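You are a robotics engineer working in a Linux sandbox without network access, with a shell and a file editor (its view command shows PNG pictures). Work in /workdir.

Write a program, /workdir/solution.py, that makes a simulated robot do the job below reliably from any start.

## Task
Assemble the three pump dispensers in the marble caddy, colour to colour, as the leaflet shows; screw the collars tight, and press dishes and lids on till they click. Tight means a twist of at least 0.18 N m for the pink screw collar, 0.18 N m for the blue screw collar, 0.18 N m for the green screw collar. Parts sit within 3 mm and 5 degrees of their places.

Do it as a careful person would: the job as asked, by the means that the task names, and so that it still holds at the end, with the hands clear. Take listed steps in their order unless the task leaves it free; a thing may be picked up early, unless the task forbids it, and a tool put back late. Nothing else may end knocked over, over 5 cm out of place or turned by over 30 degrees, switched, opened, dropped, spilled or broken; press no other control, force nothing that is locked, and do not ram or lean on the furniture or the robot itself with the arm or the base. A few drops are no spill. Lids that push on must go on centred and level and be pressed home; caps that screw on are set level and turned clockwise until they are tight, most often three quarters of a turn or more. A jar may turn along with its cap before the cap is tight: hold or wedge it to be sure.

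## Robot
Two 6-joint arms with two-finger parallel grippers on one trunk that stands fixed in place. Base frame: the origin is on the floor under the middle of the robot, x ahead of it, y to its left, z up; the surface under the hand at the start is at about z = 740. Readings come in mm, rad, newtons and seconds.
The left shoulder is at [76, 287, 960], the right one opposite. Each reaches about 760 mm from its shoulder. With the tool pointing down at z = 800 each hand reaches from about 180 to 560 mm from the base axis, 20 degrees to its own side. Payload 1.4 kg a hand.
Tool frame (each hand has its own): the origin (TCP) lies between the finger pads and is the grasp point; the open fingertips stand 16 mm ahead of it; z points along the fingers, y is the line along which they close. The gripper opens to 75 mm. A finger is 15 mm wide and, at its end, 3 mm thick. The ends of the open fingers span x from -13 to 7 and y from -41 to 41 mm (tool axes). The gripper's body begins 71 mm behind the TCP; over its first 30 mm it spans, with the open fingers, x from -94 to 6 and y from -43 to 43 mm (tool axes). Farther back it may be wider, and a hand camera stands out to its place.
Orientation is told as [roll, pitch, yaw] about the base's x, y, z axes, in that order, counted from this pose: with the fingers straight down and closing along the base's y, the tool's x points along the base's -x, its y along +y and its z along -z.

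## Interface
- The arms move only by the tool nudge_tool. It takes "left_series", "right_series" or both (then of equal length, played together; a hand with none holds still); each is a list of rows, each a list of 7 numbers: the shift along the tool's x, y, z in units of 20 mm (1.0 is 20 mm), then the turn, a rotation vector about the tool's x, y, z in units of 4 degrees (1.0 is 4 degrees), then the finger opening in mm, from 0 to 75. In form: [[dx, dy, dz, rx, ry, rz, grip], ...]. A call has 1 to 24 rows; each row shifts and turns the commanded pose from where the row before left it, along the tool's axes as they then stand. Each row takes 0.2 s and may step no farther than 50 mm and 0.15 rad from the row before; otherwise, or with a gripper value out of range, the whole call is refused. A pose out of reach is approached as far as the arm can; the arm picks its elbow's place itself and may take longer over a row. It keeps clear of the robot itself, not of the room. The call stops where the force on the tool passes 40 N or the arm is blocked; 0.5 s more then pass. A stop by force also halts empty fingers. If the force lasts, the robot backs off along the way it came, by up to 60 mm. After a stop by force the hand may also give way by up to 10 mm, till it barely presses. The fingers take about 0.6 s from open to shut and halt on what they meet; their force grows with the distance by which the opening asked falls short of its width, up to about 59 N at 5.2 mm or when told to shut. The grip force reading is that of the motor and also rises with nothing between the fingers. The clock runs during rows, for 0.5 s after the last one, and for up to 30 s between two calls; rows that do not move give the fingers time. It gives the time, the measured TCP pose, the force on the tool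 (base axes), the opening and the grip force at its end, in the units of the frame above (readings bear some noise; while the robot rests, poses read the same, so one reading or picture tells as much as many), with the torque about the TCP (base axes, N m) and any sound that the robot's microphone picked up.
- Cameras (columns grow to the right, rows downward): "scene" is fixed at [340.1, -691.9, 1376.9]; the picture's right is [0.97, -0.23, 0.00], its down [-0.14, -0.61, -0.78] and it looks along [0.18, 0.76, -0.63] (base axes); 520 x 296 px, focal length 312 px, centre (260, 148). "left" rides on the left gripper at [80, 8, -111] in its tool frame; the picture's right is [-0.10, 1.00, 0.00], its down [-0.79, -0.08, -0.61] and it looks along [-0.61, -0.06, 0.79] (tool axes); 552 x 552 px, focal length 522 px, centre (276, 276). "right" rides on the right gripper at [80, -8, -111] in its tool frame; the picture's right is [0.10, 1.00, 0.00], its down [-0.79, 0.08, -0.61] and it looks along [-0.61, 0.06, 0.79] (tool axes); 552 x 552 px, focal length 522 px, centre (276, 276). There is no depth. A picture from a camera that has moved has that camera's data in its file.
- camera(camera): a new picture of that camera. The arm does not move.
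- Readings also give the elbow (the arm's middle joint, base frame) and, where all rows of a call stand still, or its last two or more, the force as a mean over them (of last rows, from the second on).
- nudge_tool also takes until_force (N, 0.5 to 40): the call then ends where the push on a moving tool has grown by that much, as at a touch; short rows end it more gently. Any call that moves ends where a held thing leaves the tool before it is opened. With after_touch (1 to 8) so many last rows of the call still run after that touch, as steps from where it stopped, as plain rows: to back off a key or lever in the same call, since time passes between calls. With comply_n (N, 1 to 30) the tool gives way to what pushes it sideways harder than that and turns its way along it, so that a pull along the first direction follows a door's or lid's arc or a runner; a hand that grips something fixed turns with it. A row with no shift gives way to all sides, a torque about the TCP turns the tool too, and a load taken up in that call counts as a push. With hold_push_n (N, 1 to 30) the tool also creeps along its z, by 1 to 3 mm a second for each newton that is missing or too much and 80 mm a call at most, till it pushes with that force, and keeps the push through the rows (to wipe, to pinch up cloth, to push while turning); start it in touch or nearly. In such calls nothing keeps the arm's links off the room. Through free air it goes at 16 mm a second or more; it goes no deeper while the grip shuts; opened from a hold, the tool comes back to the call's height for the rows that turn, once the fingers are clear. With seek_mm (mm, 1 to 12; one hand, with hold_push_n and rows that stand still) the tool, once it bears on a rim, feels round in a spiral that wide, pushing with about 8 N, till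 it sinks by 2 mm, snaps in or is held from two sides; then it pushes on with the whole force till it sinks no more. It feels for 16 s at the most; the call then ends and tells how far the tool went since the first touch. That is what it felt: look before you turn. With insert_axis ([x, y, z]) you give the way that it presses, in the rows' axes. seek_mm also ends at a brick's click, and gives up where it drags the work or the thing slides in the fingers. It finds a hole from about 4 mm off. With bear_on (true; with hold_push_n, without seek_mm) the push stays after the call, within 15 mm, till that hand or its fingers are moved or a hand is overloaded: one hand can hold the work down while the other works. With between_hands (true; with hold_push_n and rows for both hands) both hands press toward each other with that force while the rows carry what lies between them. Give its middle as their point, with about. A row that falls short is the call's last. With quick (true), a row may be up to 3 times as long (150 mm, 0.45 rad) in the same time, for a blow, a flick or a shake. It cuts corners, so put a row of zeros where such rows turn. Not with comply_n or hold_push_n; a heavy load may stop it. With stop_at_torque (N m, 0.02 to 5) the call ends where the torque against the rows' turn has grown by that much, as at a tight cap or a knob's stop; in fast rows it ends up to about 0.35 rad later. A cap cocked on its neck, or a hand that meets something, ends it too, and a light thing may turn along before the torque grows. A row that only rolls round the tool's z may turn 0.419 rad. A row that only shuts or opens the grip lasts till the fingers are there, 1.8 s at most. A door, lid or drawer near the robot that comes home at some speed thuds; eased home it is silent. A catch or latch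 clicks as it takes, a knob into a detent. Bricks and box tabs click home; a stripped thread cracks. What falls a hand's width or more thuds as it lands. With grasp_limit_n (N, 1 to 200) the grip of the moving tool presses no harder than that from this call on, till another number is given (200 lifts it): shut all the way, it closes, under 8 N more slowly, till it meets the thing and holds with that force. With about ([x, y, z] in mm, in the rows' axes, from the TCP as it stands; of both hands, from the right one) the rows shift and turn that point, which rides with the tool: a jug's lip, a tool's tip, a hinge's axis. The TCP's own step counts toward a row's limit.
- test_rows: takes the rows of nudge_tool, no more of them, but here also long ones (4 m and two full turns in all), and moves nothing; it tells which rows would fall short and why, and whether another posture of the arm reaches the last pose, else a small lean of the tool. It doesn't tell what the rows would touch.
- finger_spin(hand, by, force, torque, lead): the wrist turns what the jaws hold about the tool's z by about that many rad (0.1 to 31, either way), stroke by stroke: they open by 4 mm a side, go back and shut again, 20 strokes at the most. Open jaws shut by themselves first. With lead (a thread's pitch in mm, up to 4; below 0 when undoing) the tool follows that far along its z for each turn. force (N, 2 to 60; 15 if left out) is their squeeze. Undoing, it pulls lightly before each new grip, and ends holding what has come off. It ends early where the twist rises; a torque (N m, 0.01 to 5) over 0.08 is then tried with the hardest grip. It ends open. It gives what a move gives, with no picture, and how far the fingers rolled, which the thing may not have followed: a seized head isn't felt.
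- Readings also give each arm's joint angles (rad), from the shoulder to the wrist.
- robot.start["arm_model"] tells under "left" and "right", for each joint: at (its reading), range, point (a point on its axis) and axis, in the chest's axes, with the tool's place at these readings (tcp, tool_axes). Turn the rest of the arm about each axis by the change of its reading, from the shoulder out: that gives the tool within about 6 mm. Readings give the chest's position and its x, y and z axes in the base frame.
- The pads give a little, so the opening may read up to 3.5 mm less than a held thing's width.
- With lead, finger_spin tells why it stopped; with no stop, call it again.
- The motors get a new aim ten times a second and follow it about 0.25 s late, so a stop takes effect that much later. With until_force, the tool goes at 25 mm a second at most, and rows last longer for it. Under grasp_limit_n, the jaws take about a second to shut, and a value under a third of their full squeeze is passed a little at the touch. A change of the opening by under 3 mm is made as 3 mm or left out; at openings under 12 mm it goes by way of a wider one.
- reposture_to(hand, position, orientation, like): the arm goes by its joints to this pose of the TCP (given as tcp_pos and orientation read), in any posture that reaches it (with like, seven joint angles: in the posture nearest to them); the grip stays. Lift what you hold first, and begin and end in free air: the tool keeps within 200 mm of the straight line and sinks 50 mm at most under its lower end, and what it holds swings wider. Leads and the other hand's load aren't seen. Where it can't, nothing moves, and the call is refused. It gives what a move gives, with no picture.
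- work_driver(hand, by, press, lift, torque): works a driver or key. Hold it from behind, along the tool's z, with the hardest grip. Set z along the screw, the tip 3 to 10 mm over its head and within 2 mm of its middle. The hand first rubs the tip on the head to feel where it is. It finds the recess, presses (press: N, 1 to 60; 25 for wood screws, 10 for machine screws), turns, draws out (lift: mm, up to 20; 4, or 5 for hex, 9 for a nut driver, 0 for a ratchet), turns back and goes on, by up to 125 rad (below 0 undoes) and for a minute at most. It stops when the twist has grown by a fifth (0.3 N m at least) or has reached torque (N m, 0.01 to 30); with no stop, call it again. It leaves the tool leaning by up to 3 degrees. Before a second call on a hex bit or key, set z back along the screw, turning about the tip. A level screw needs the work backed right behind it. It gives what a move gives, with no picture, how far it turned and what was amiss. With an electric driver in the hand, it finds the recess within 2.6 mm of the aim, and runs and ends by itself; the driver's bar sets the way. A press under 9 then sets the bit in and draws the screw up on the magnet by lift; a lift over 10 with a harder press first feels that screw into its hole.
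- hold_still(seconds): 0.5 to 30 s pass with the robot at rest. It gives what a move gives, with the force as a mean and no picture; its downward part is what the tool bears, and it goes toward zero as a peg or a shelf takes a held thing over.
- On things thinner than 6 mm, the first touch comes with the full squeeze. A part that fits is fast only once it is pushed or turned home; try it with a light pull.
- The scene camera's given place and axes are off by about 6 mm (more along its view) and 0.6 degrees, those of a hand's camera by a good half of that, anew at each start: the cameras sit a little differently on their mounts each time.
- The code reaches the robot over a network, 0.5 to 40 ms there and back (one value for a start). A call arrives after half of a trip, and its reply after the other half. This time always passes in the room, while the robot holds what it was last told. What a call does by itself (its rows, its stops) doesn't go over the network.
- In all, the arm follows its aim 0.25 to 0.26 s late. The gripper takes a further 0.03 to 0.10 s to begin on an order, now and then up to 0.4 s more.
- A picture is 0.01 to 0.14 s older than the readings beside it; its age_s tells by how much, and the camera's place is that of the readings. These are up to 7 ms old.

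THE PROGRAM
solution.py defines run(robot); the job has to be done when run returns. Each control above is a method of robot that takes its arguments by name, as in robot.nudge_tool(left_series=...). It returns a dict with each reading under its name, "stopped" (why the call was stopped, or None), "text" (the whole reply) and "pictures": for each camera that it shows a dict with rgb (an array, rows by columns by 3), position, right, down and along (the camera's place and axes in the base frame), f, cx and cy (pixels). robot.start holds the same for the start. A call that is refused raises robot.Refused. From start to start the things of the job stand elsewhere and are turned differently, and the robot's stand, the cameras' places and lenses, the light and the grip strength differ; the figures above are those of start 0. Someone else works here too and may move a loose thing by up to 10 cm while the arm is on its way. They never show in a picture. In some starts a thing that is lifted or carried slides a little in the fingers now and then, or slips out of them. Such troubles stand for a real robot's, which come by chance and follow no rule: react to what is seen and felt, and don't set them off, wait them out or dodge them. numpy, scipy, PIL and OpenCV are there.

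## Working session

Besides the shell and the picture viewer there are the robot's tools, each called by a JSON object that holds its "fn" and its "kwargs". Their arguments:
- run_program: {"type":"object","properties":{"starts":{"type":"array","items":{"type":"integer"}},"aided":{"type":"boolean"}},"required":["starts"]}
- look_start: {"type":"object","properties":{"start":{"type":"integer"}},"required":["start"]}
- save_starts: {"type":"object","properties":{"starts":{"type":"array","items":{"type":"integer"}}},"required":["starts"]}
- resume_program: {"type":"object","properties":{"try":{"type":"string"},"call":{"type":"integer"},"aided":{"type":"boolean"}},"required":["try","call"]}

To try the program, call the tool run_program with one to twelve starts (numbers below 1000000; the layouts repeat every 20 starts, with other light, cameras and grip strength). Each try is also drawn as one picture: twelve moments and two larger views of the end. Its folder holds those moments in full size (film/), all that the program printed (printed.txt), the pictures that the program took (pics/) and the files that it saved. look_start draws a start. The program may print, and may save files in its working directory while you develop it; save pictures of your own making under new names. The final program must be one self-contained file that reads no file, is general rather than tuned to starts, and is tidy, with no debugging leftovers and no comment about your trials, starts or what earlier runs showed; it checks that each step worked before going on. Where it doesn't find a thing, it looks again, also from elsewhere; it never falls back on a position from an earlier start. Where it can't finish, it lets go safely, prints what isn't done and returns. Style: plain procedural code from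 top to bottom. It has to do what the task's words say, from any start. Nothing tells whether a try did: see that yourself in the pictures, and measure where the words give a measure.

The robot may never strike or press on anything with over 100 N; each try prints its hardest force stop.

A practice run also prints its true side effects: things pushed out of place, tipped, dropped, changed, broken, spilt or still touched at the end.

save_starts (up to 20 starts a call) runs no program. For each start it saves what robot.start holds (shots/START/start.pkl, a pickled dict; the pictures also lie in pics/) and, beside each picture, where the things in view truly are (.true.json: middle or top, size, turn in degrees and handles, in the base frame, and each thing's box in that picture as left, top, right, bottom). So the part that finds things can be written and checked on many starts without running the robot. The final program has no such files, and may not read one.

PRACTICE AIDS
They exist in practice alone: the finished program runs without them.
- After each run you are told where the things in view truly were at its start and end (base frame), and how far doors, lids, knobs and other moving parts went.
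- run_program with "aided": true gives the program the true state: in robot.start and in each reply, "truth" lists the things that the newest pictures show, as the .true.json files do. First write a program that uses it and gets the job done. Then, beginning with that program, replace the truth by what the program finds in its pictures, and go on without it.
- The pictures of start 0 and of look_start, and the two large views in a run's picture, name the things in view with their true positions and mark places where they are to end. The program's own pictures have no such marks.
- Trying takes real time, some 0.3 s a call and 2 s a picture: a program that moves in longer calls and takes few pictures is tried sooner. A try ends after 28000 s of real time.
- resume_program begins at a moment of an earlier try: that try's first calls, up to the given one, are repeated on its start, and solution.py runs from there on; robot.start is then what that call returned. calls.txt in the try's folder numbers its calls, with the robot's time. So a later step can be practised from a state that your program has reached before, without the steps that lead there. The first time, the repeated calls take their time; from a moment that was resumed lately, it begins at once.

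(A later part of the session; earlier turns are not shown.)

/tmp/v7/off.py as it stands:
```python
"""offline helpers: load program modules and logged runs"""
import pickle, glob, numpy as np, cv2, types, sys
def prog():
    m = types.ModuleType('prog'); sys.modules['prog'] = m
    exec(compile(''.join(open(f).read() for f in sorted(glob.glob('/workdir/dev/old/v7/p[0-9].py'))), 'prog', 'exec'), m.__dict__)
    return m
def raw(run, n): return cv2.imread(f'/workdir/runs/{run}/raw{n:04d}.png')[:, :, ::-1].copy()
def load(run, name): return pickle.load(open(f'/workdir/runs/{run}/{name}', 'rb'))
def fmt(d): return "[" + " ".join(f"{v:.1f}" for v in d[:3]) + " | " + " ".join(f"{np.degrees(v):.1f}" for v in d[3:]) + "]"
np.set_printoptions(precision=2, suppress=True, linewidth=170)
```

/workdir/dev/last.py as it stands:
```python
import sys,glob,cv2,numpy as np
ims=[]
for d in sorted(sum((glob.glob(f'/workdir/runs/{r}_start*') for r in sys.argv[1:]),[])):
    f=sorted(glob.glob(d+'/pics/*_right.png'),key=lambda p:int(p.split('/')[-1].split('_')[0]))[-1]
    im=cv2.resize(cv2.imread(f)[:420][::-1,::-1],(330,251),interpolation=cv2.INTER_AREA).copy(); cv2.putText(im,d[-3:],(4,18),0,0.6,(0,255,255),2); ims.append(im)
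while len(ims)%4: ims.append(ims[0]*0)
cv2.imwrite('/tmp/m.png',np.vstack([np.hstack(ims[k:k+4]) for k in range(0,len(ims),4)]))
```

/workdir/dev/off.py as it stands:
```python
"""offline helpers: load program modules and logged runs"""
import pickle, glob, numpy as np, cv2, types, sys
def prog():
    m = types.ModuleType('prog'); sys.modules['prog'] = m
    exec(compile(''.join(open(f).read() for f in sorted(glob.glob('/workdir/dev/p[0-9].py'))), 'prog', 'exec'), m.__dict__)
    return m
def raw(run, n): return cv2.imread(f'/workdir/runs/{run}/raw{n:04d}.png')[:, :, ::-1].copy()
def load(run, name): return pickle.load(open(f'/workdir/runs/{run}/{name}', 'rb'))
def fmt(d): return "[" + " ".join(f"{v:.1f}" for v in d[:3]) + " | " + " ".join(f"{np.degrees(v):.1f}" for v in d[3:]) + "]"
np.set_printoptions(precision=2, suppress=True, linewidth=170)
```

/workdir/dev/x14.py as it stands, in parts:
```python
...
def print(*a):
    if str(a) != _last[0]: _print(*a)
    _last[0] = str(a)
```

View /tmp/m.png

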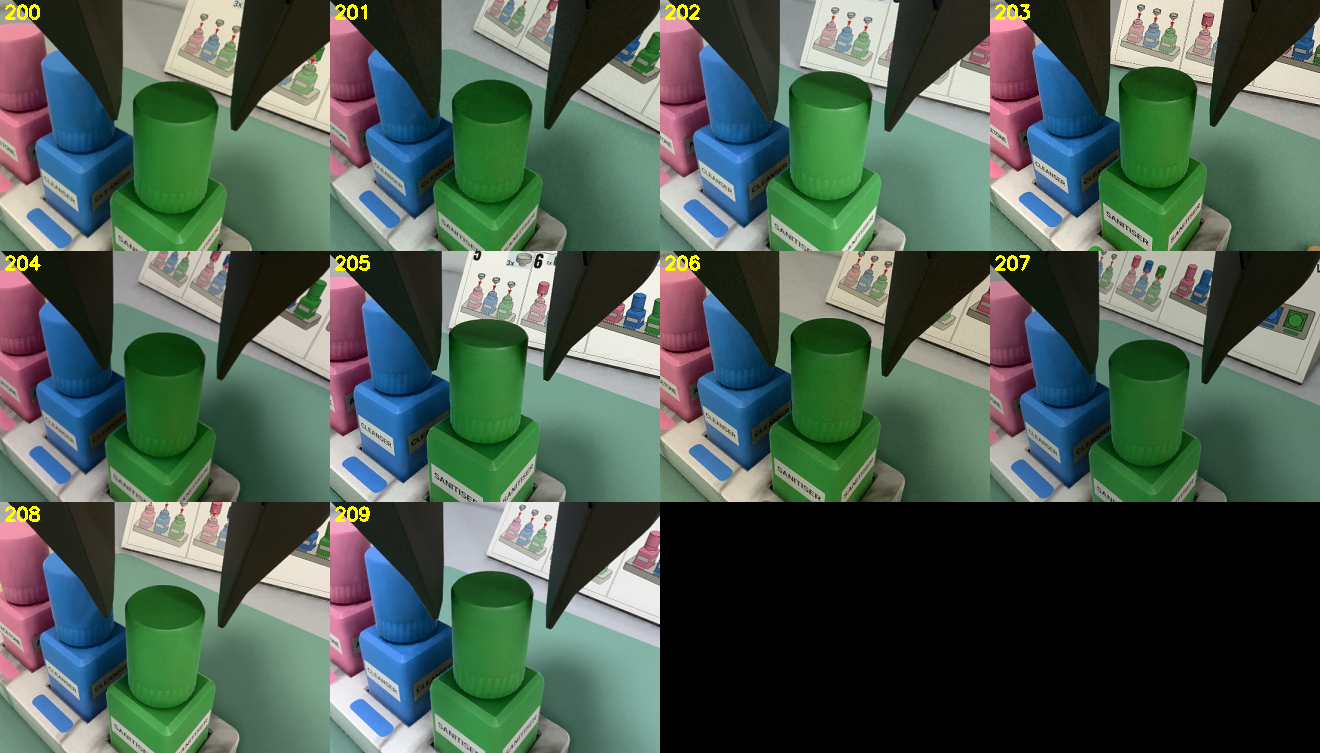

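{"fn": "run_program", "kwargs": {"starts": [210,211,212,213,214,215,216,217,218,219], "aided": false}}

```text
start 210: the program ran to its end; ended at 1211 s after 665 calls; force stops 0; side effects: none; picture: runs/034_start210/film.png
truly, at the start (base frame, mm): marble dispenser caddy middle [483.0, 40.0, 753.0], turned -90.0 degrees; pink square bottle middle [500.0, 367.0, 789.0], turned -99.0 degrees; pink pump core middle [380.0, 311.0, 795.0], turned -99.0 degrees; blue square bottle middle [488.0, 293.0, 789.0], turned -99.0 degrees; green square bottle middle [512.0, 441.0, 789.0], turned -99.0 degrees; pink screw collar middle [368.0, -169.0, 758.0], turned -90.0 degrees; steel pump dish middle [446.0, -169.0, 757.0], turned -90.0 degrees; pink dust lid middle [523.0, -320.0, 767.0], turned -90.0 degrees; blue screw collar middle [368.0, -244.0, 758.0], turned -90.0 degrees; steel pump dish middle [446.0, -244.0, 757.0], turned -90.0 degrees; blue dust lid middle [524.0, -170.0, 767.0], turned -90.0 degrees; green screw collar middle [367.0, -319.0, 758.0], turned -90.0 degrees; steel pump dish middle [445.0, -319.0, 757.0], turned -90.0 degrees; green dust lid middle [524.0, -245.0, 767.0], turned -90.0 degrees; right pump dispenser parts board middle [446.0, -244.0, 744.0], turned -90.0 degrees; left pump dispenser parts board middle [451.0, 375.0, 762.0], turned -99.0 degrees
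truly, at the end (base frame, mm): marble dispenser caddy middle [483.0, 40.0, 753.0], turned -90.0 degrees; pink square bottle middle [487.0, 108.0, 789.0], turned -90.0 degrees; pink pump core middle [486.0, 108.0, 813.0], turned -128.0 degrees; blue square bottle middle [487.0, 40.0, 789.0], turned -90.0 degrees; blue pump core middle [487.0, 40.0, 813.0], turned -159.0 degrees; green square bottle middle [487.0, -28.0, 789.0], turned -90.0 degrees; green pump core middle [487.0, -28.0, 813.0], turned -158.0 degrees; pink dust lid middle [487.0, 108.0, 854.0], turned -44.0 degrees; blue dust lid middle [487.0, 40.0, 854.0], turned -68.0 degrees; green screw collar middle [487.0, -28.0, 831.0], turned -67.0 degrees; green dust lid middle [487.0, -28.0, 854.0], turned -64.0 degrees; left pump dispenser parts board middle [450.0, 375.0, 762.0], turned -99.0 degrees; right pump dispenser parts board middle [446.0, -244.0, 744.0], turned -90.0 degrees
All three dispensers are assembled.

start 211: the program ran to its end; ended at 1169 s after 665 calls; force stops 0; side effects: none; picture: runs/034_start211/film.png
truly, at the start (base frame, mm): marble dispenser caddy middle [483.0, 40.0, 753.0], turned -90.0 degrees; pink square bottle middle [492.0, 354.0, 789.0], turned -91.0 degrees; blue square bottle middle [491.0, 279.0, 789.0], turned -91.0 degrees; blue pump core middle [383.0, 431.0, 795.0], turned -91.0 degrees; green square bottle middle [493.0, 429.0, 789.0], turned -91.0 degrees; green pump core middle [382.0, 356.0, 795.0], turned -91.0 degrees; pink screw collar middle [365.0, -177.0, 758.0], turned -90.0 degrees; steel pump dish middle [443.0, -177.0, 757.0], turned -90.0 degrees; pink dust lid middle [521.0, -327.0, 767.0], turned -90.0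 degrees; blue screw collar middle [365.0, -252.0, 758.0], turned -90.0 degrees; steel pump dish middle [443.0, -252.0, 757.0], turned -90.0 degrees; blue dust lid middle [521.0, -177.0, 767.0], turned -90.0 degrees; green screw collar middle [365.0, -327.0, 758.0], turned -90.0 degrees; steel pump dish middle [443.0, -327.0, 757.0], turned -90.0 degrees; green dust lid middle [521.0, -252.0, 767.0], turned -90.0 degrees; left pump dispenser parts board middle [442.0, 355.0, 762.0], turned -91.0 degrees
truly, at the end (base frame, mm): marble dispenser caddy middle [483.0, 40.0, 753.0], turned -90.0 degrees; pink square bottle middle [487.0, 108.0, 789.0], turned -90.0 degrees; pink pump core middle [487.0, 108.0, 813.0], turned -114.0 degrees; blue square bottle middle [487.0, 40.0, 789.0], turned -90.0 degrees; blue pump core middle [488.0, 40.0, 813.0], turned -157.0 degrees; green square bottle middle [487.0, -28.0, 789.0], turned -90.0 degrees; pink dust lid middle [487.0, 108.0, 854.0], turned -45.0 degrees; blue dust lid middle [487.0, 40.0, 854.0], turned -67.0 degrees; green dust lid middle [487.0, -28.0, 854.0], turned -63.0 degrees; left pump dispenser parts board middle [441.0, 355.0, 762.0], turned -91.0 degrees; right pump dispenser parts board middle [443.0, -252.0, 744.0], turned -90.0 degrees
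All three dispensers are assembled.

start 212: the program ran to its end; ended at 1231 s after 680 calls; force stops 0; side effects: none; picture: runs/034_start212/film.png
truly, at the start (base frame, mm): marble dispenser caddy middle [483.0, 40.0, 753.0], turned -90.0 degrees; pink square bottle middle [507.0, 336.0, 789.0], turned -99.0 degrees; pink pump core middle [386.0, 280.0, 795.0], turned -99.0 degrees; blue square bottle middle [495.0, 262.0, 789.0], turned -99.0 degrees; blue pump core middle [411.0, 428.0, 795.0], turned -99.0 degrees; green square bottle middle [519.0, 410.0, 789.0], turned -99.0 degrees; green pump core middle [398.0, 354.0, 795.0], turned -99.0 degrees; pink screw collar middle [323.0, -180.0, 758.0], turned -86.0 degrees; steel pump dish middle [401.0, -175.0, 757.0], turned -86.0 degrees; pink dust lid middle [488.0, -320.0, 767.0], turned -86.0 degrees; blue screw collar middle [328.0, -254.0, 758.0], turned -86.0 degrees; steel pump dish middle [406.0, -250.0, 757.0], turned -86.0 degrees; blue dust lid middle [479.0, -170.0, 767.0], turned -86.0 degrees; green screw collar middle [333.0, -329.0, 758.0], turned -86.0 degrees; steel pump dish middle [410.0, -324.0, 757.0], turned -86.0 degrees; green dust lid middle [484.0, -245.0, 767.0], turned -86.0 degrees
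truly, at the end (base frame, mm): marble dispenser caddy middle [483.0, 40.0, 753.0], turned -90.0 degrees; pink square bottle middle [487.0, 108.0, 789.0], turned -90.0 degrees; pink pump core middle [487.0, 108.0, 813.0], turned -113.0 degrees; blue square bottle middle [487.0, 40.0, 789.0], turned -90.0 degrees; blue pump core middle [487.0, 40.0, 813.0], turned -160.0 degrees; green square bottle middle [487.0, -28.0, 789.0], turned -180.0 degrees; green pump core middle [487.0, -28.0, 813.0], turned -141.0 degrees; pink dust lid middle [487.0, 108.0, 854.0], turned -40.0 degrees; blue dust lid middle [487.0, 40.0, 854.0], turned -65.0 degrees; green dust lid middle [487.0, -28.0, 854.0], turned -61.0 degrees; left pump dispenser parts board middle [456.0, 344.0, 762.0], turned -99.0 degrees; right pump dispenser parts board middle [406.0, -250.0, 744.0], turned -86.0 degrees
the green bottle is not where it was
All three dispensers are assembled.

start 213: the program ran to its end; ended at 1263 s after 703 calls; force stops 0; side effects: none; picture: runs/034_start213/film.png
truly, at the start (base frame, mm): marble dispenser caddy middle [483.0, 40.0, 753.0], turned -90.0 degrees; pink square bottle middle [505.0, 389.0, 789.0], turned -89.0 degrees; pink pump core middle [397.0, 312.0, 795.0], turned -89.0 degrees; blue square bottle middle [507.0, 314.0, 789.0], turned -89.0 degrees; green square bottle middle [503.0, 464.0, 789.0], turned -89.0 degrees; pink screw collar middle [359.0, -167.0, 758.0], turned -91.0 degrees; steel pump dish middle [437.0, -169.0, 757.0], turned -91.0 degrees; pink dust lid middle [513.0, -320.0, 767.0], turned -91.0 degrees; blue screw collar middle [358.0, -242.0, 758.0], turned -91.0 degrees; steel pump dish middle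 [436.0, -244.0, 757.0], turned -91.0 degrees; blue dust lid middle [515.0, -170.0, 767.0], turned -91.0 degrees; green screw collar middle [357.0, -317.0, 758.0], turned -91.0 degrees; steel pump dish middle [435.0, -319.0, 757.0], turned -91.0 degrees; green dust lid middle [514.0, -245.0, 767.0], turned -91.0 degrees; right pump dispenser parts board middle [436.0, -244.0, 744.0], turned -91.0 degrees; left pump dispenser parts board middle [455.0, 388.0, 762.0], turned -89.0 degrees
truly, at the end (base frame, mm): marble dispenser caddy middle [483.0, 40.0, 753.0], turned -90.0 degrees; pink square bottle middle [487.0, 108.0, 789.0], turned -90.0 degrees; pink pump core middle [487.0, 108.0, 813.0], turned -109.0 degrees; blue square bottle middle [487.0, 40.0, 789.0], turned -90.0 degrees; blue pump core middle [487.0, 40.0, 813.0], turned -147.0 degrees; green square bottle middle [487.0, -28.0, 789.0], turned -90.0 degrees; green pump core middle [487.0, -28.0, 813.0], turned -136.0 degrees; left pump dispenser parts board middle [454.0, 388.0, 762.0], turned -89.0 degrees; right pump dispenser parts board middle [436.0, -244.0, 744.0], turned -91.0 degrees
All three dispensers are assembled.

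start 214: the program ran to its end; ended at 1205 s after 678 calls; force stops 0; side effects: none; picture: runs/034_start214/film.png
truly, at the start (base frame, mm): marble dispenser caddy middle [483.0, 40.0, 753.0], turned -90.0 degrees; pink square bottle middle [503.0, 386.0, 789.0], turned -80.0 degrees; pink pump core middle [408.0, 292.0, 795.0], turned -80.0 degrees; blue square bottle middle [517.0, 312.0, 789.0], turned -80.0 degrees; blue pump core middle [381.0, 440.0, 795.0], turned -80.0 degrees; green square bottle middle [490.0, 459.0, 789.0], turned -80.0 degrees; green pump core middle [395.0, 366.0, 795.0], turned -80.0 degrees; pink screw collar middle [367.0, -173.0, 758.0], turned -91.0 degrees; steel pump dish middle [445.0, -175.0, 757.0], turned -91.0 degrees; pink dust lid middle [520.0, -327.0, 767.0], turned -91.0 degrees; blue screw collar middle [366.0, -248.0, 758.0], turned -91.0 degrees; steel pump dish middle [444.0, -250.0, 757.0], turned -91.0 degrees; blue dust lid middle [523.0, -177.0, 767.0], turned -91.0 degrees; green screw collar middle [364.0, -323.0, 758.0], turned -91.0 degrees; steel pump dish middle [442.0, -325.0, 757.0], turned -91.0 degrees; green dust lid middle [522.0, -252.0, 767.0], turned -91.0 degrees
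truly, at the end (base frame, mm): marble dispenser caddy middle [483.0, 40.0, 753.0], turned -90.0 degrees; pink square bottle middle [487.0, 108.0, 789.0], turned -90.0 degrees; pink pump core middle [486.0, 108.0, 813.0], turned -103.0 degrees; blue square bottle middle [487.0, 40.0, 789.0], turned -90.0 degrees; blue pump core middle [486.0, 40.0, 813.0], turned -131.0 degrees; green square bottle middle [487.0, -28.0, 789.0], turned -90.0 degrees; green pump core middle [486.0, -28.0, 813.0], turned -129.0 degrees; green screw collar middle [487.0, -28.0, 831.0], turned -65.0 degrees; green dust lid middle [487.0, -28.0, 854.0], turned -64.0 degrees; left pump dispenser parts board middle [453.0, 376.0, 762.0], turned -80.0 degrees; right pump dispenser parts board middle [444.0, -250.0, 744.0], turned -91.0 degrees
All three dispensers are assembled.

start 215: the program ran to its end; ended at 1340 s after 741 calls; force stops 0; side effects: none; picture: runs/034_start215/film.png
truly, at the start (base frame, mm): marble dispenser caddy middle [483.0, 40.0, 753.0], turned -90.0 degrees; pink square bottle middle [499.0, 366.0, 789.0], turned -94.0 degrees; pink pump core middle [385.0, 298.0, 795.0], turned -94.0 degrees; blue square bottle middle [495.0, 291.0, 789.0], turned -94.0 degrees; blue pump core middle [394.0, 447.0, 795.0], turned -94.0 degrees; green square bottle middle [504.0, 441.0, 789.0], turned -94.0 degrees; green pump core middle [389.0, 372.0, 795.0], turned -94.0 degrees; pink screw collar middle [350.0, -179.0, 758.0], turned -89.0 degrees; steel pump dish middle [428.0, -178.0, 757.0], turned -89.0 degrees; pink dust lid middle [508.0, -327.0, 767.0], turned -89.0 degrees; blue screw collar middle [351.0, -254.0, 758.0], turned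 -89.0 degrees; steel pump dish middle [429.0, -253.0, 757.0], turned -89.0 degrees; blue dust lid middle [506.0, -177.0, 767.0], turned -89.0 degrees; green screw collar middle [352.0, -329.0, 758.0], turned -89.0 degrees; steel pump dish middle [430.0, -328.0, 757.0], turned -89.0 degrees; green dust lid middle [507.0, -252.0, 767.0], turned -89.0 degrees
truly, at the end (base frame, mm): marble dispenser caddy middle [483.0, 40.0, 753.0], turned -90.0 degrees; pink square bottle middle [487.0, 108.0, 789.0], turned -90.0 degrees; pink pump core middle [487.0, 107.0, 813.0], turned -112.0 degrees; blue square bottle middle [487.0, 40.0, 789.0], turned -90.0 degrees; blue pump core middle [486.0, 40.0, 813.0], turned -158.0 degrees; green square bottle middle [487.0, -28.0, 789.0], turned -91.0 degrees; green pump core middle [487.0, -28.0, 813.0], turned -159.0 degrees; blue dust lid middle [487.0, 40.0, 854.0], turned -67.0 degrees; left pump dispenser parts board middle [449.0, 369.0, 762.0], turned -93.0 degrees; right pump dispenser parts board middle [429.0, -253.0, 744.0], turned -89.0 degrees
All three dispensers are assembled.

start 216: the program ran to its end; ended at 1234 s after 695 calls; force stops 0; side effects: none; picture: runs/034_start216/film.png
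truly, at the start (base frame, mm): marble dispenser caddy middle [483.0, 40.0, 753.0], turned -90.0 degrees; pink square bottle middle [501.0, 372.0, 789.0], turned -104.0 degrees; pink pump core middle [375.0, 326.0, 795.0], turned -104.0 degrees; blue square bottle middle [482.0, 299.0, 789.0], turned -104.0 degrees; blue pump core middle [413.0, 472.0, 795.0], turned -104.0 degrees; green square bottle middle [519.0, 444.0, 789.0], turned -104.0 degrees; green pump core middle [394.0, 399.0, 795.0], turned -104.0 degrees; pink screw collar middle [335.0, -170.0, 758.0], turned -93.0 degrees; steel pump dish middle [412.0, -174.0, 757.0], turned -93.0 degrees; pink dust lid middle [483.0, -327.0, 767.0], turned -93.0 degrees; blue screw collar middle [331.0, -245.0, 758.0], turned -93.0 degrees; steel pump dish middle [409.0, -249.0, 757.0], turned -93.0 degrees; blue dust lid middle [490.0, -177.0, 767.0], turned -93.0 degrees; green screw collar middle [328.0, -320.0, 758.0], turned -93.0 degrees; steel pump dish middle [405.0, -324.0, 757.0], turned -93.0 degrees; green dust lid middle [487.0, -252.0, 767.0], turned -93.0 degrees
truly, at the end (base frame, mm): marble dispenser caddy middle [483.0, 40.0, 753.0], turned -90.0 degrees; pink square bottle middle [487.0, 108.0, 789.0], turned -90.0 degrees; pink pump core middle [487.0, 108.0, 813.0], turned -135.0 degrees; blue square bottle middle [487.0, 40.0, 789.0], turned -90.0 degrees; blue pump core middle [487.0, 40.0, 813.0], turned -158.0 degrees; green square bottle middle [487.0, -28.0, 789.0], turned -90.0 degrees; green pump core middle [488.0, -28.0, 813.0], turned -158.0 degrees; pink dust lid middle [487.0, 108.0, 854.0], turned -46.0 degrees; blue dust lid middle [487.0, 40.0, 854.0], turned -69.0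 degrees; green screw collar middle [487.0, -28.0, 831.0], turned -69.0 degrees; green dust lid middle [487.0, -28.0, 854.0], turned -66.0 degrees; left pump dispenser parts board middle [451.0, 384.0, 762.0], turned -104.0 degrees; right pump dispenser parts board middle [409.0, -249.0, 744.0], turned -93.0 degrees
All three dispensers are assembled.

start 217: the program ran to its end; ended at 1297 s after 716 calls; force stops 0; side effects: none; picture: runs/034_start217/film.png
truly, at the start (base frame, mm): marble dispenser caddy middle [483.0, 40.0, 753.0], turned -90.0 degrees; pink square bottle middle [503.0, 384.0, 789.0], turned -85.0 degrees; pink pump core middle [400.0, 300.0, 795.0], turned -85.0 degrees; blue square bottle middle [509.0, 309.0, 789.0], turned -85.0 degrees; blue pump core middle [387.0, 449.0, 795.0], turned -85.0 degrees; green square bottle middle [496.0, 459.0, 789.0], turned -85.0 degrees; green pump core middle [393.0, 374.0, 795.0], turned -85.0 degrees; pink screw collar middle [355.0, -167.0, 758.0], turned -94.0 degrees; steel pump dish middle [433.0, -173.0, 757.0], turned -94.0 degrees; pink dust lid middle [499.0, -328.0, 767.0], turned -94.0 degrees; blue screw collar middle [349.0, -242.0, 758.0], turned -94.0 degrees; steel pump dish middle [427.0, -247.0, 757.0], turned -94.0 degrees; blue dust lid middle [511.0, -179.0, 767.0], turned -94.0 degrees; green screw collar middle [344.0, -316.0, 758.0], turned -94.0 degrees; steel pump dish middle [422.0, -322.0, 757.0], turned -94.0 degrees; green dust lid middle [505.0, -253.0, 767.0], turned -94.0 degrees
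truly, at the end (base frame, mm): marble dispenser caddy middle [483.0, 40.0, 753.0], turned -90.0 degrees; pink square bottle middle [487.0, 108.0, 789.0], turned -90.0 degrees; pink pump core middle [488.0, 108.0, 813.0], turned -110.0 degrees; blue square bottle middle [487.0, 40.0, 789.0], turned -90.0 degrees; blue pump core middle [487.0, 40.0, 813.0], turned -136.0 degrees; green square bottle middle [487.0, -28.0, 789.0], turned -90.0 degrees; pink dust lid middle [487.0, 108.0, 854.0], turned -48.0 degrees; blue dust lid middle [487.0, 40.0, 854.0], turned -71.0 degrees; green dust lid middle [487.0, -28.0, 854.0], turned -70.0 degrees; left pump dispenser parts board middle [452.0, 379.0, 762.0], turned -85.0 degrees; right pump dispenser parts board middle [427.0, -247.0, 744.0], turned -94.0 degrees
the right hand did not get through (stopped in row 9 (right hand): the held thing left the tool; the commanded pose is now the measured one)
All three dispensers are assembled.

start 218: the program ran to its end; ended at 1243 s after 695 calls; force stops 0; side effects: none; picture: runs/034_start218/film.png
truly, at the start (base frame, mm): marble dispenser caddy middle [483.0, 40.0, 753.0], turned -90.0 degrees; pink square bottle middle [498.0, 345.0, 789.0], turned -90.0 degrees; pink pump core middle [388.0, 270.0, 795.0], turned -90.0 degrees; blue square bottle middle [498.0, 270.0, 789.0], turned -90.0 degrees; blue pump core middle [388.0, 420.0, 795.0], turned -90.0 degrees; green square bottle middle [498.0, 420.0, 789.0], turned -90.0 degrees; green pump core middle [388.0, 345.0, 795.0], turned -90.0 degrees; pink screw collar middle [365.0, -177.0, 758.0], turned -90.0 degrees; steel pump dish middle [443.0, -177.0, 757.0], turned -90.0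 degrees; pink dust lid middle [521.0, -327.0, 767.0], turned -90.0 degrees; blue screw collar middle [365.0, -252.0, 758.0], turned -90.0 degrees; steel pump dish middle [443.0, -252.0, 757.0], turned -90.0 degrees; blue dust lid middle [521.0, -177.0, 767.0], turned -90.0 degrees; green screw collar middle [365.0, -327.0, 758.0], turned -90.0 degrees; steel pump dish middle [443.0, -327.0, 757.0], turned -90.0 degrees; green dust lid middle [521.0, -252.0, 767.0], turned -90.0 degrees
truly, at the end (base frame, mm): marble dispenser caddy middle [483.0, 40.0, 753.0], turned -90.0 degrees; pink square bottle middle [487.0, 108.0, 789.0], turned -91.0 degrees; pink pump core middle [487.0, 108.0, 813.0], turned -114.0 degrees; blue square bottle middle [487.0, 40.0, 789.0], turned -90.0 degrees; blue pump core middle [487.0, 40.0, 813.0], turned -135.0 degrees; green square bottle middle [487.0, -28.0, 789.0], turned -90.0 degrees; green pump core middle [487.0, -28.0, 813.0], turned -135.0 degrees; pink dust lid middle [487.0, 108.0, 854.0], turned -42.0 degrees; blue dust lid middle [487.0, 40.0, 854.0], turned -65.0 degrees; green dust lid middle [487.0, -28.0, 854.0], turned -62.0 degrees; left pump dispenser parts board middle [448.0, 345.0, 762.0], turned -90.0 degrees; right pump dispenser parts board middle [443.0, -252.0, 744.0], turned -90.0 degrees
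All three dispensers are assembled.

start 219: the program ran to its end; ended at 1213 s after 683 calls; force stops 0; side effects: none; picture: runs/034_start219/film.png
truly, at the start (base frame, mm): marble dispenser caddy middle [483.0, 40.0, 753.0], turned -90.0 degrees; pink square bottle middle [498.0, 345.0, 789.0], turned -99.0 degrees; pink pump core middle [377.0, 289.0, 795.0], turned -99.0 degrees; blue square bottle middle [485.0, 271.0, 789.0], turned -99.0 degrees; blue pump core middle [401.0, 437.0, 795.0], turned -99.0 degrees; green square bottle middle [510.0, 419.0, 789.0], turned -99.0 degrees; green pump core middle [389.0, 363.0, 795.0], turned -99.0 degrees; pink screw collar middle [358.0, -168.0, 758.0], turned -92.0 degrees; steel pump dish middle [436.0, -171.0, 757.0], turned -92.0 degrees; pink dust lid middle [508.0, -324.0, 767.0], turned -92.0 degrees; blue screw collar middle [355.0, -243.0, 758.0], turned -92.0 degrees; steel pump dish middle [433.0, -246.0, 757.0], turned -92.0 degrees; blue dust lid middle [514.0, -174.0, 767.0], turned -92.0 degrees; green screw collar middle [352.0, -318.0, 758.0], turned -92.0 degrees; steel pump dish middle [430.0, -321.0, 757.0], turned -92.0 degrees; green dust lid middle [511.0, -249.0, 767.0], turned -92.0 degrees
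truly, at the end (base frame, mm): marble dispenser caddy middle [483.0, 40.0, 753.0], turned -90.0 degrees; pink square bottle middle [487.0, 108.0, 789.0], turned -91.0 degrees; pink pump core middle [488.0, 108.0, 813.0], turned -113.0 degrees; blue square bottle middle [487.0, 40.0, 789.0], turned -90.0 degrees; blue pump core middle [487.0, 40.0, 813.0], turned -156.0 degrees; green square bottle middle [487.0, -28.0, 789.0], turned -90.0 degrees; green pump core middle [487.0, -28.0, 813.0], turned -144.0 degrees; pink dust lid middle [487.0, 108.0, 854.0], turned -45.0 degrees; blue dust lid middle [487.0, 40.0, 854.0], turned -69.0 degrees; green screw collar middle [487.0, -28.0, 831.0], turned -71.0 degrees; green dust lid middle [487.0, -28.0, 854.0], turned -67.0 degrees; left pump dispenser parts board middle [447.0, 353.0, 762.0], turned -99.0 degrees; right pump dispenser parts board middle [433.0, -246.0, 744.0], turned -92.0 degrees
the pink bottle is not where it was
All three dispensers are assembled.
```

```bash
cd /workdir; ./py - <<'E'
from off import *
import re
for run in ['031_start%d'%k for k in (115,117,119,121,123,125)]:
    L=load(run,'log.pkl'); ck={c:load(run,f'collar_{c}.ck')[2] for c in ('pink','blue','green')}; end=load(run,'dish_pink.ck')[2]
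    bounds=[ck['pink'],ck['blue'],ck['green'],end]
    for c,a,b in zip(ck,bounds,bounds[1:]):
        yaw=None; out=[]; pend=None
        for name,kw,rep in L[a:b]:
            t=[t for t in rep.get('truth') or [] if t['name']==f'{c} screw collar']
            if 'stop_at_torque' in kw: pend=(pend or '')+('S' if rep['stopped'] else '.'); tq=rep['right_ft_torque'][2]
            elif t and name=='camera':
                if pend: out.append(f"{(t[0]['yaw']-yaw+180)%360-180:.0f}{'S' if 'S' in pend else ''}"); pend=None
                yaw=t[0]['yaw']; z=t[0]['centre'][2]
        print(run[-3:],c,' '.join(out),'z',z)
print([rep['stopped'] for name,kw,rep in L if 'stop_at_torque' in kw and rep['stopped']][:2])
E
```

```text
115 pink -59 -59 -58 -58 -59 -59 -59 -59 -58 -58 -58 -60 -29S -2S z 831.0
115 blue -58 -59 -58 -59 -59 -58 -59 -59 -59 -58 -59 -58 -27S -2S z 831.0
115 green -59 -59 -59 -59 -59 -58 -59 -58 -59 -59 -59 -59 -25S -1S z 831.0
117 pink -58 -59 -58 -58 -59 -58 -59 -59 -59 -57 -59 -58 -29S -4S z 831.0
117 blue -60 -57 -59 -60 -58 -57 -59 -59 -58 -59 -58 -59 -27S -2S z 831.0
117 green -60 -58 -59 -59 -59 -58 -59 -60 -58 -59 -59 -59 -24S -1S z 831.0
119 pink -59 -59 -60 -59 -59 -58 -59 -59 -60 -58 -59 -59 -25S -3S z 831.0
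119 blue -60 -59 -58 -59 -59 -59 -58 -60 -59 -60 -58 -60 -24S -2S z 831.0
119 green -60 -59 -60 -58 -59 -59 -60 -59 -59 -60 -58 -60 -20S -2S z 831.0
121 pink -60 -60 -58 -59 -58 -60 -58 -59 -59 -59 -58 -60 -24S -4S z 831.0
121 blue -60 -58 -59 -58 -59 -60 -57 -60 -59 -58 -59 -58 -27S -3S z 831.0
121 green -59 -59 -58 -58 -59 -59 -59 -58 -59 -59 -59 -59 -25S -2S z 831.0
123 pink -60 -59 -59 -59 -58 -59 -59 -60 -58 -60 -59 -58 -24S -2S z 831.0
123 blue -59 -59 -59 -59 -59 -59 -59 -59 -58 -60 -58 -60 -22S 0S z 831.0
123 green -59 -59 -59 -60 -58 -59 -60 -58 -60 -58 -59 -59 -22S -1S z 831.0
125 pink -59 -59 -59 -59 -59 -59 -59 -59 -58 -58 -59 -59 -26S -2S z 831.0
125 blue -59 -59 -58 -60 -59 -59 -59 -59 -59 -59 -58 -58 -23S -1S z 831.0
125 green -59 -60 -58 -59 -60 -58 -59 -60 -58 -59 -59 -59 -22S 0S z 831.0
['stopped in row 13 (right hand): the torque grew by the amount asked; the commanded pose is now the measured one', 'stopped in row 3 (right hand): the torque grew by the amount asked; the commanded pose is now the measured one']
```

```bash
cd /workdir; ./py dev/last.py 034; md5sum solution.py runs/034_start219/solution.py runs/033_start200/solution.py; ./py - <<'E'
import glob,cv2,numpy as np,json
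d='/workdir/runs/034_start217'
fs=sorted(glob.glob(d+'/pics/*_right.png'),key=lambda p:int(p.split('/')[-1].split('_')[0]))
# search views are the only high ones over the right board after the survey
rows=[(k,f,json.load(open(f[:-3]+'json'))['position']) for k,f in enumerate(fs)]
high=[k for k,f,p in rows if k>14 and p[2]>1020 and p[1]<-100]
print(len(fs),high)
k0=high[0] if high else 0
sel=fs[k0-3:k0+9]
ims=[cv2.putText(cv2.resize(cv2.imread(f)[:420][::-1,::-1],(330,251),interpolation=cv2.INTER_AREA).copy(),f.split('/')[-1][:3],(4,18),0,0.6,(0,255,255),2) for f in sel]
cv2.imwrite('/tmp/m2.png',np.vstack([np.hstack(ims[k:k+4]) for k in range(0,12,4)]))
E
```

```text
8fe92eb61b4556f701fc896b9d597fd9  solution.py
8fe92eb61b4556f701fc896b9d597fd9  runs/034_start219/solution.py
8fe92eb61b4556f701fc896b9d597fd9  runs/033_start200/solution.py
177 [99]
```

View /tmp/m.png

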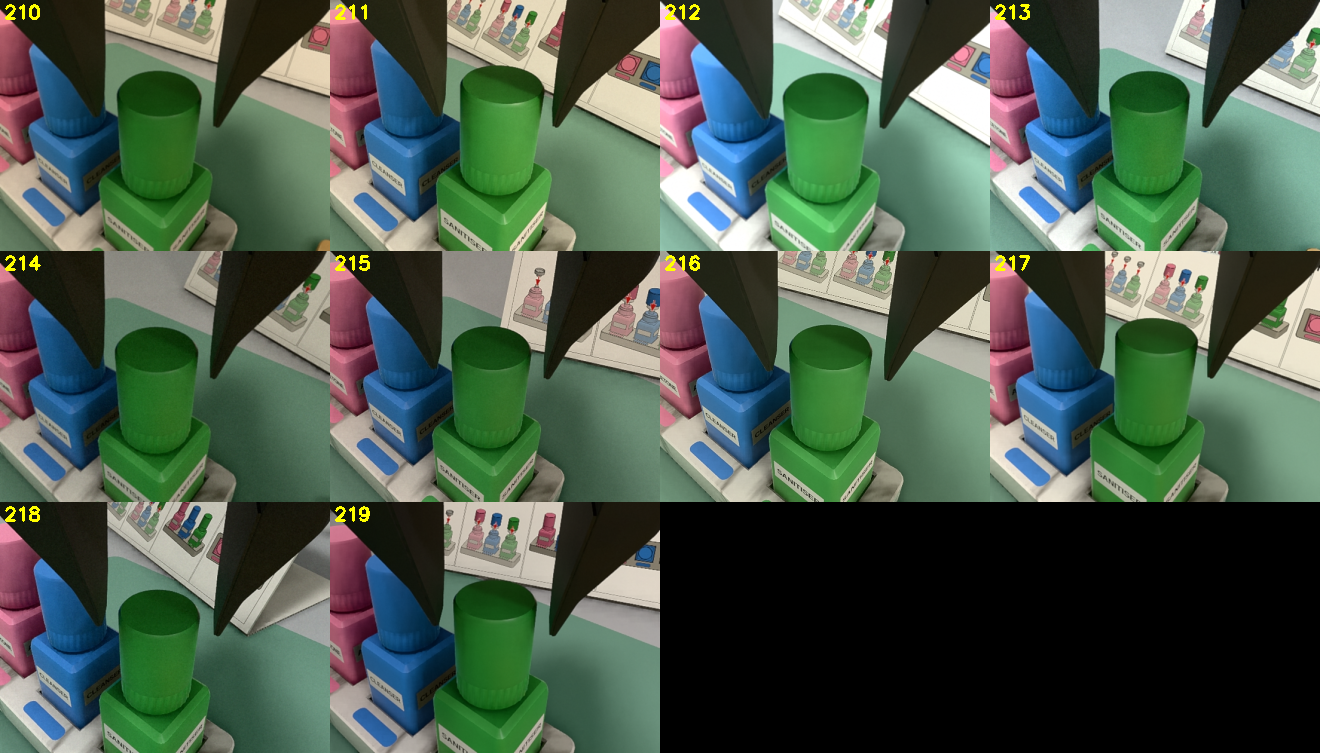

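View /tmp/m2.png

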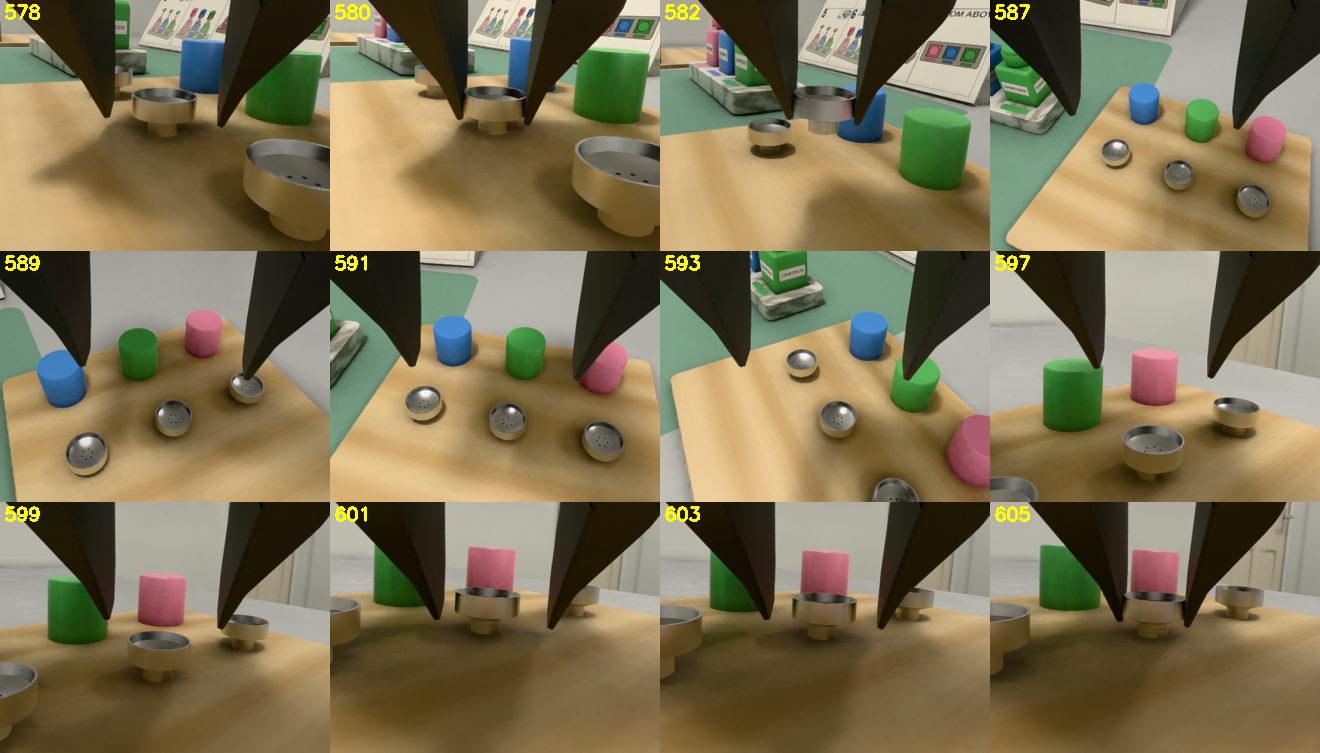

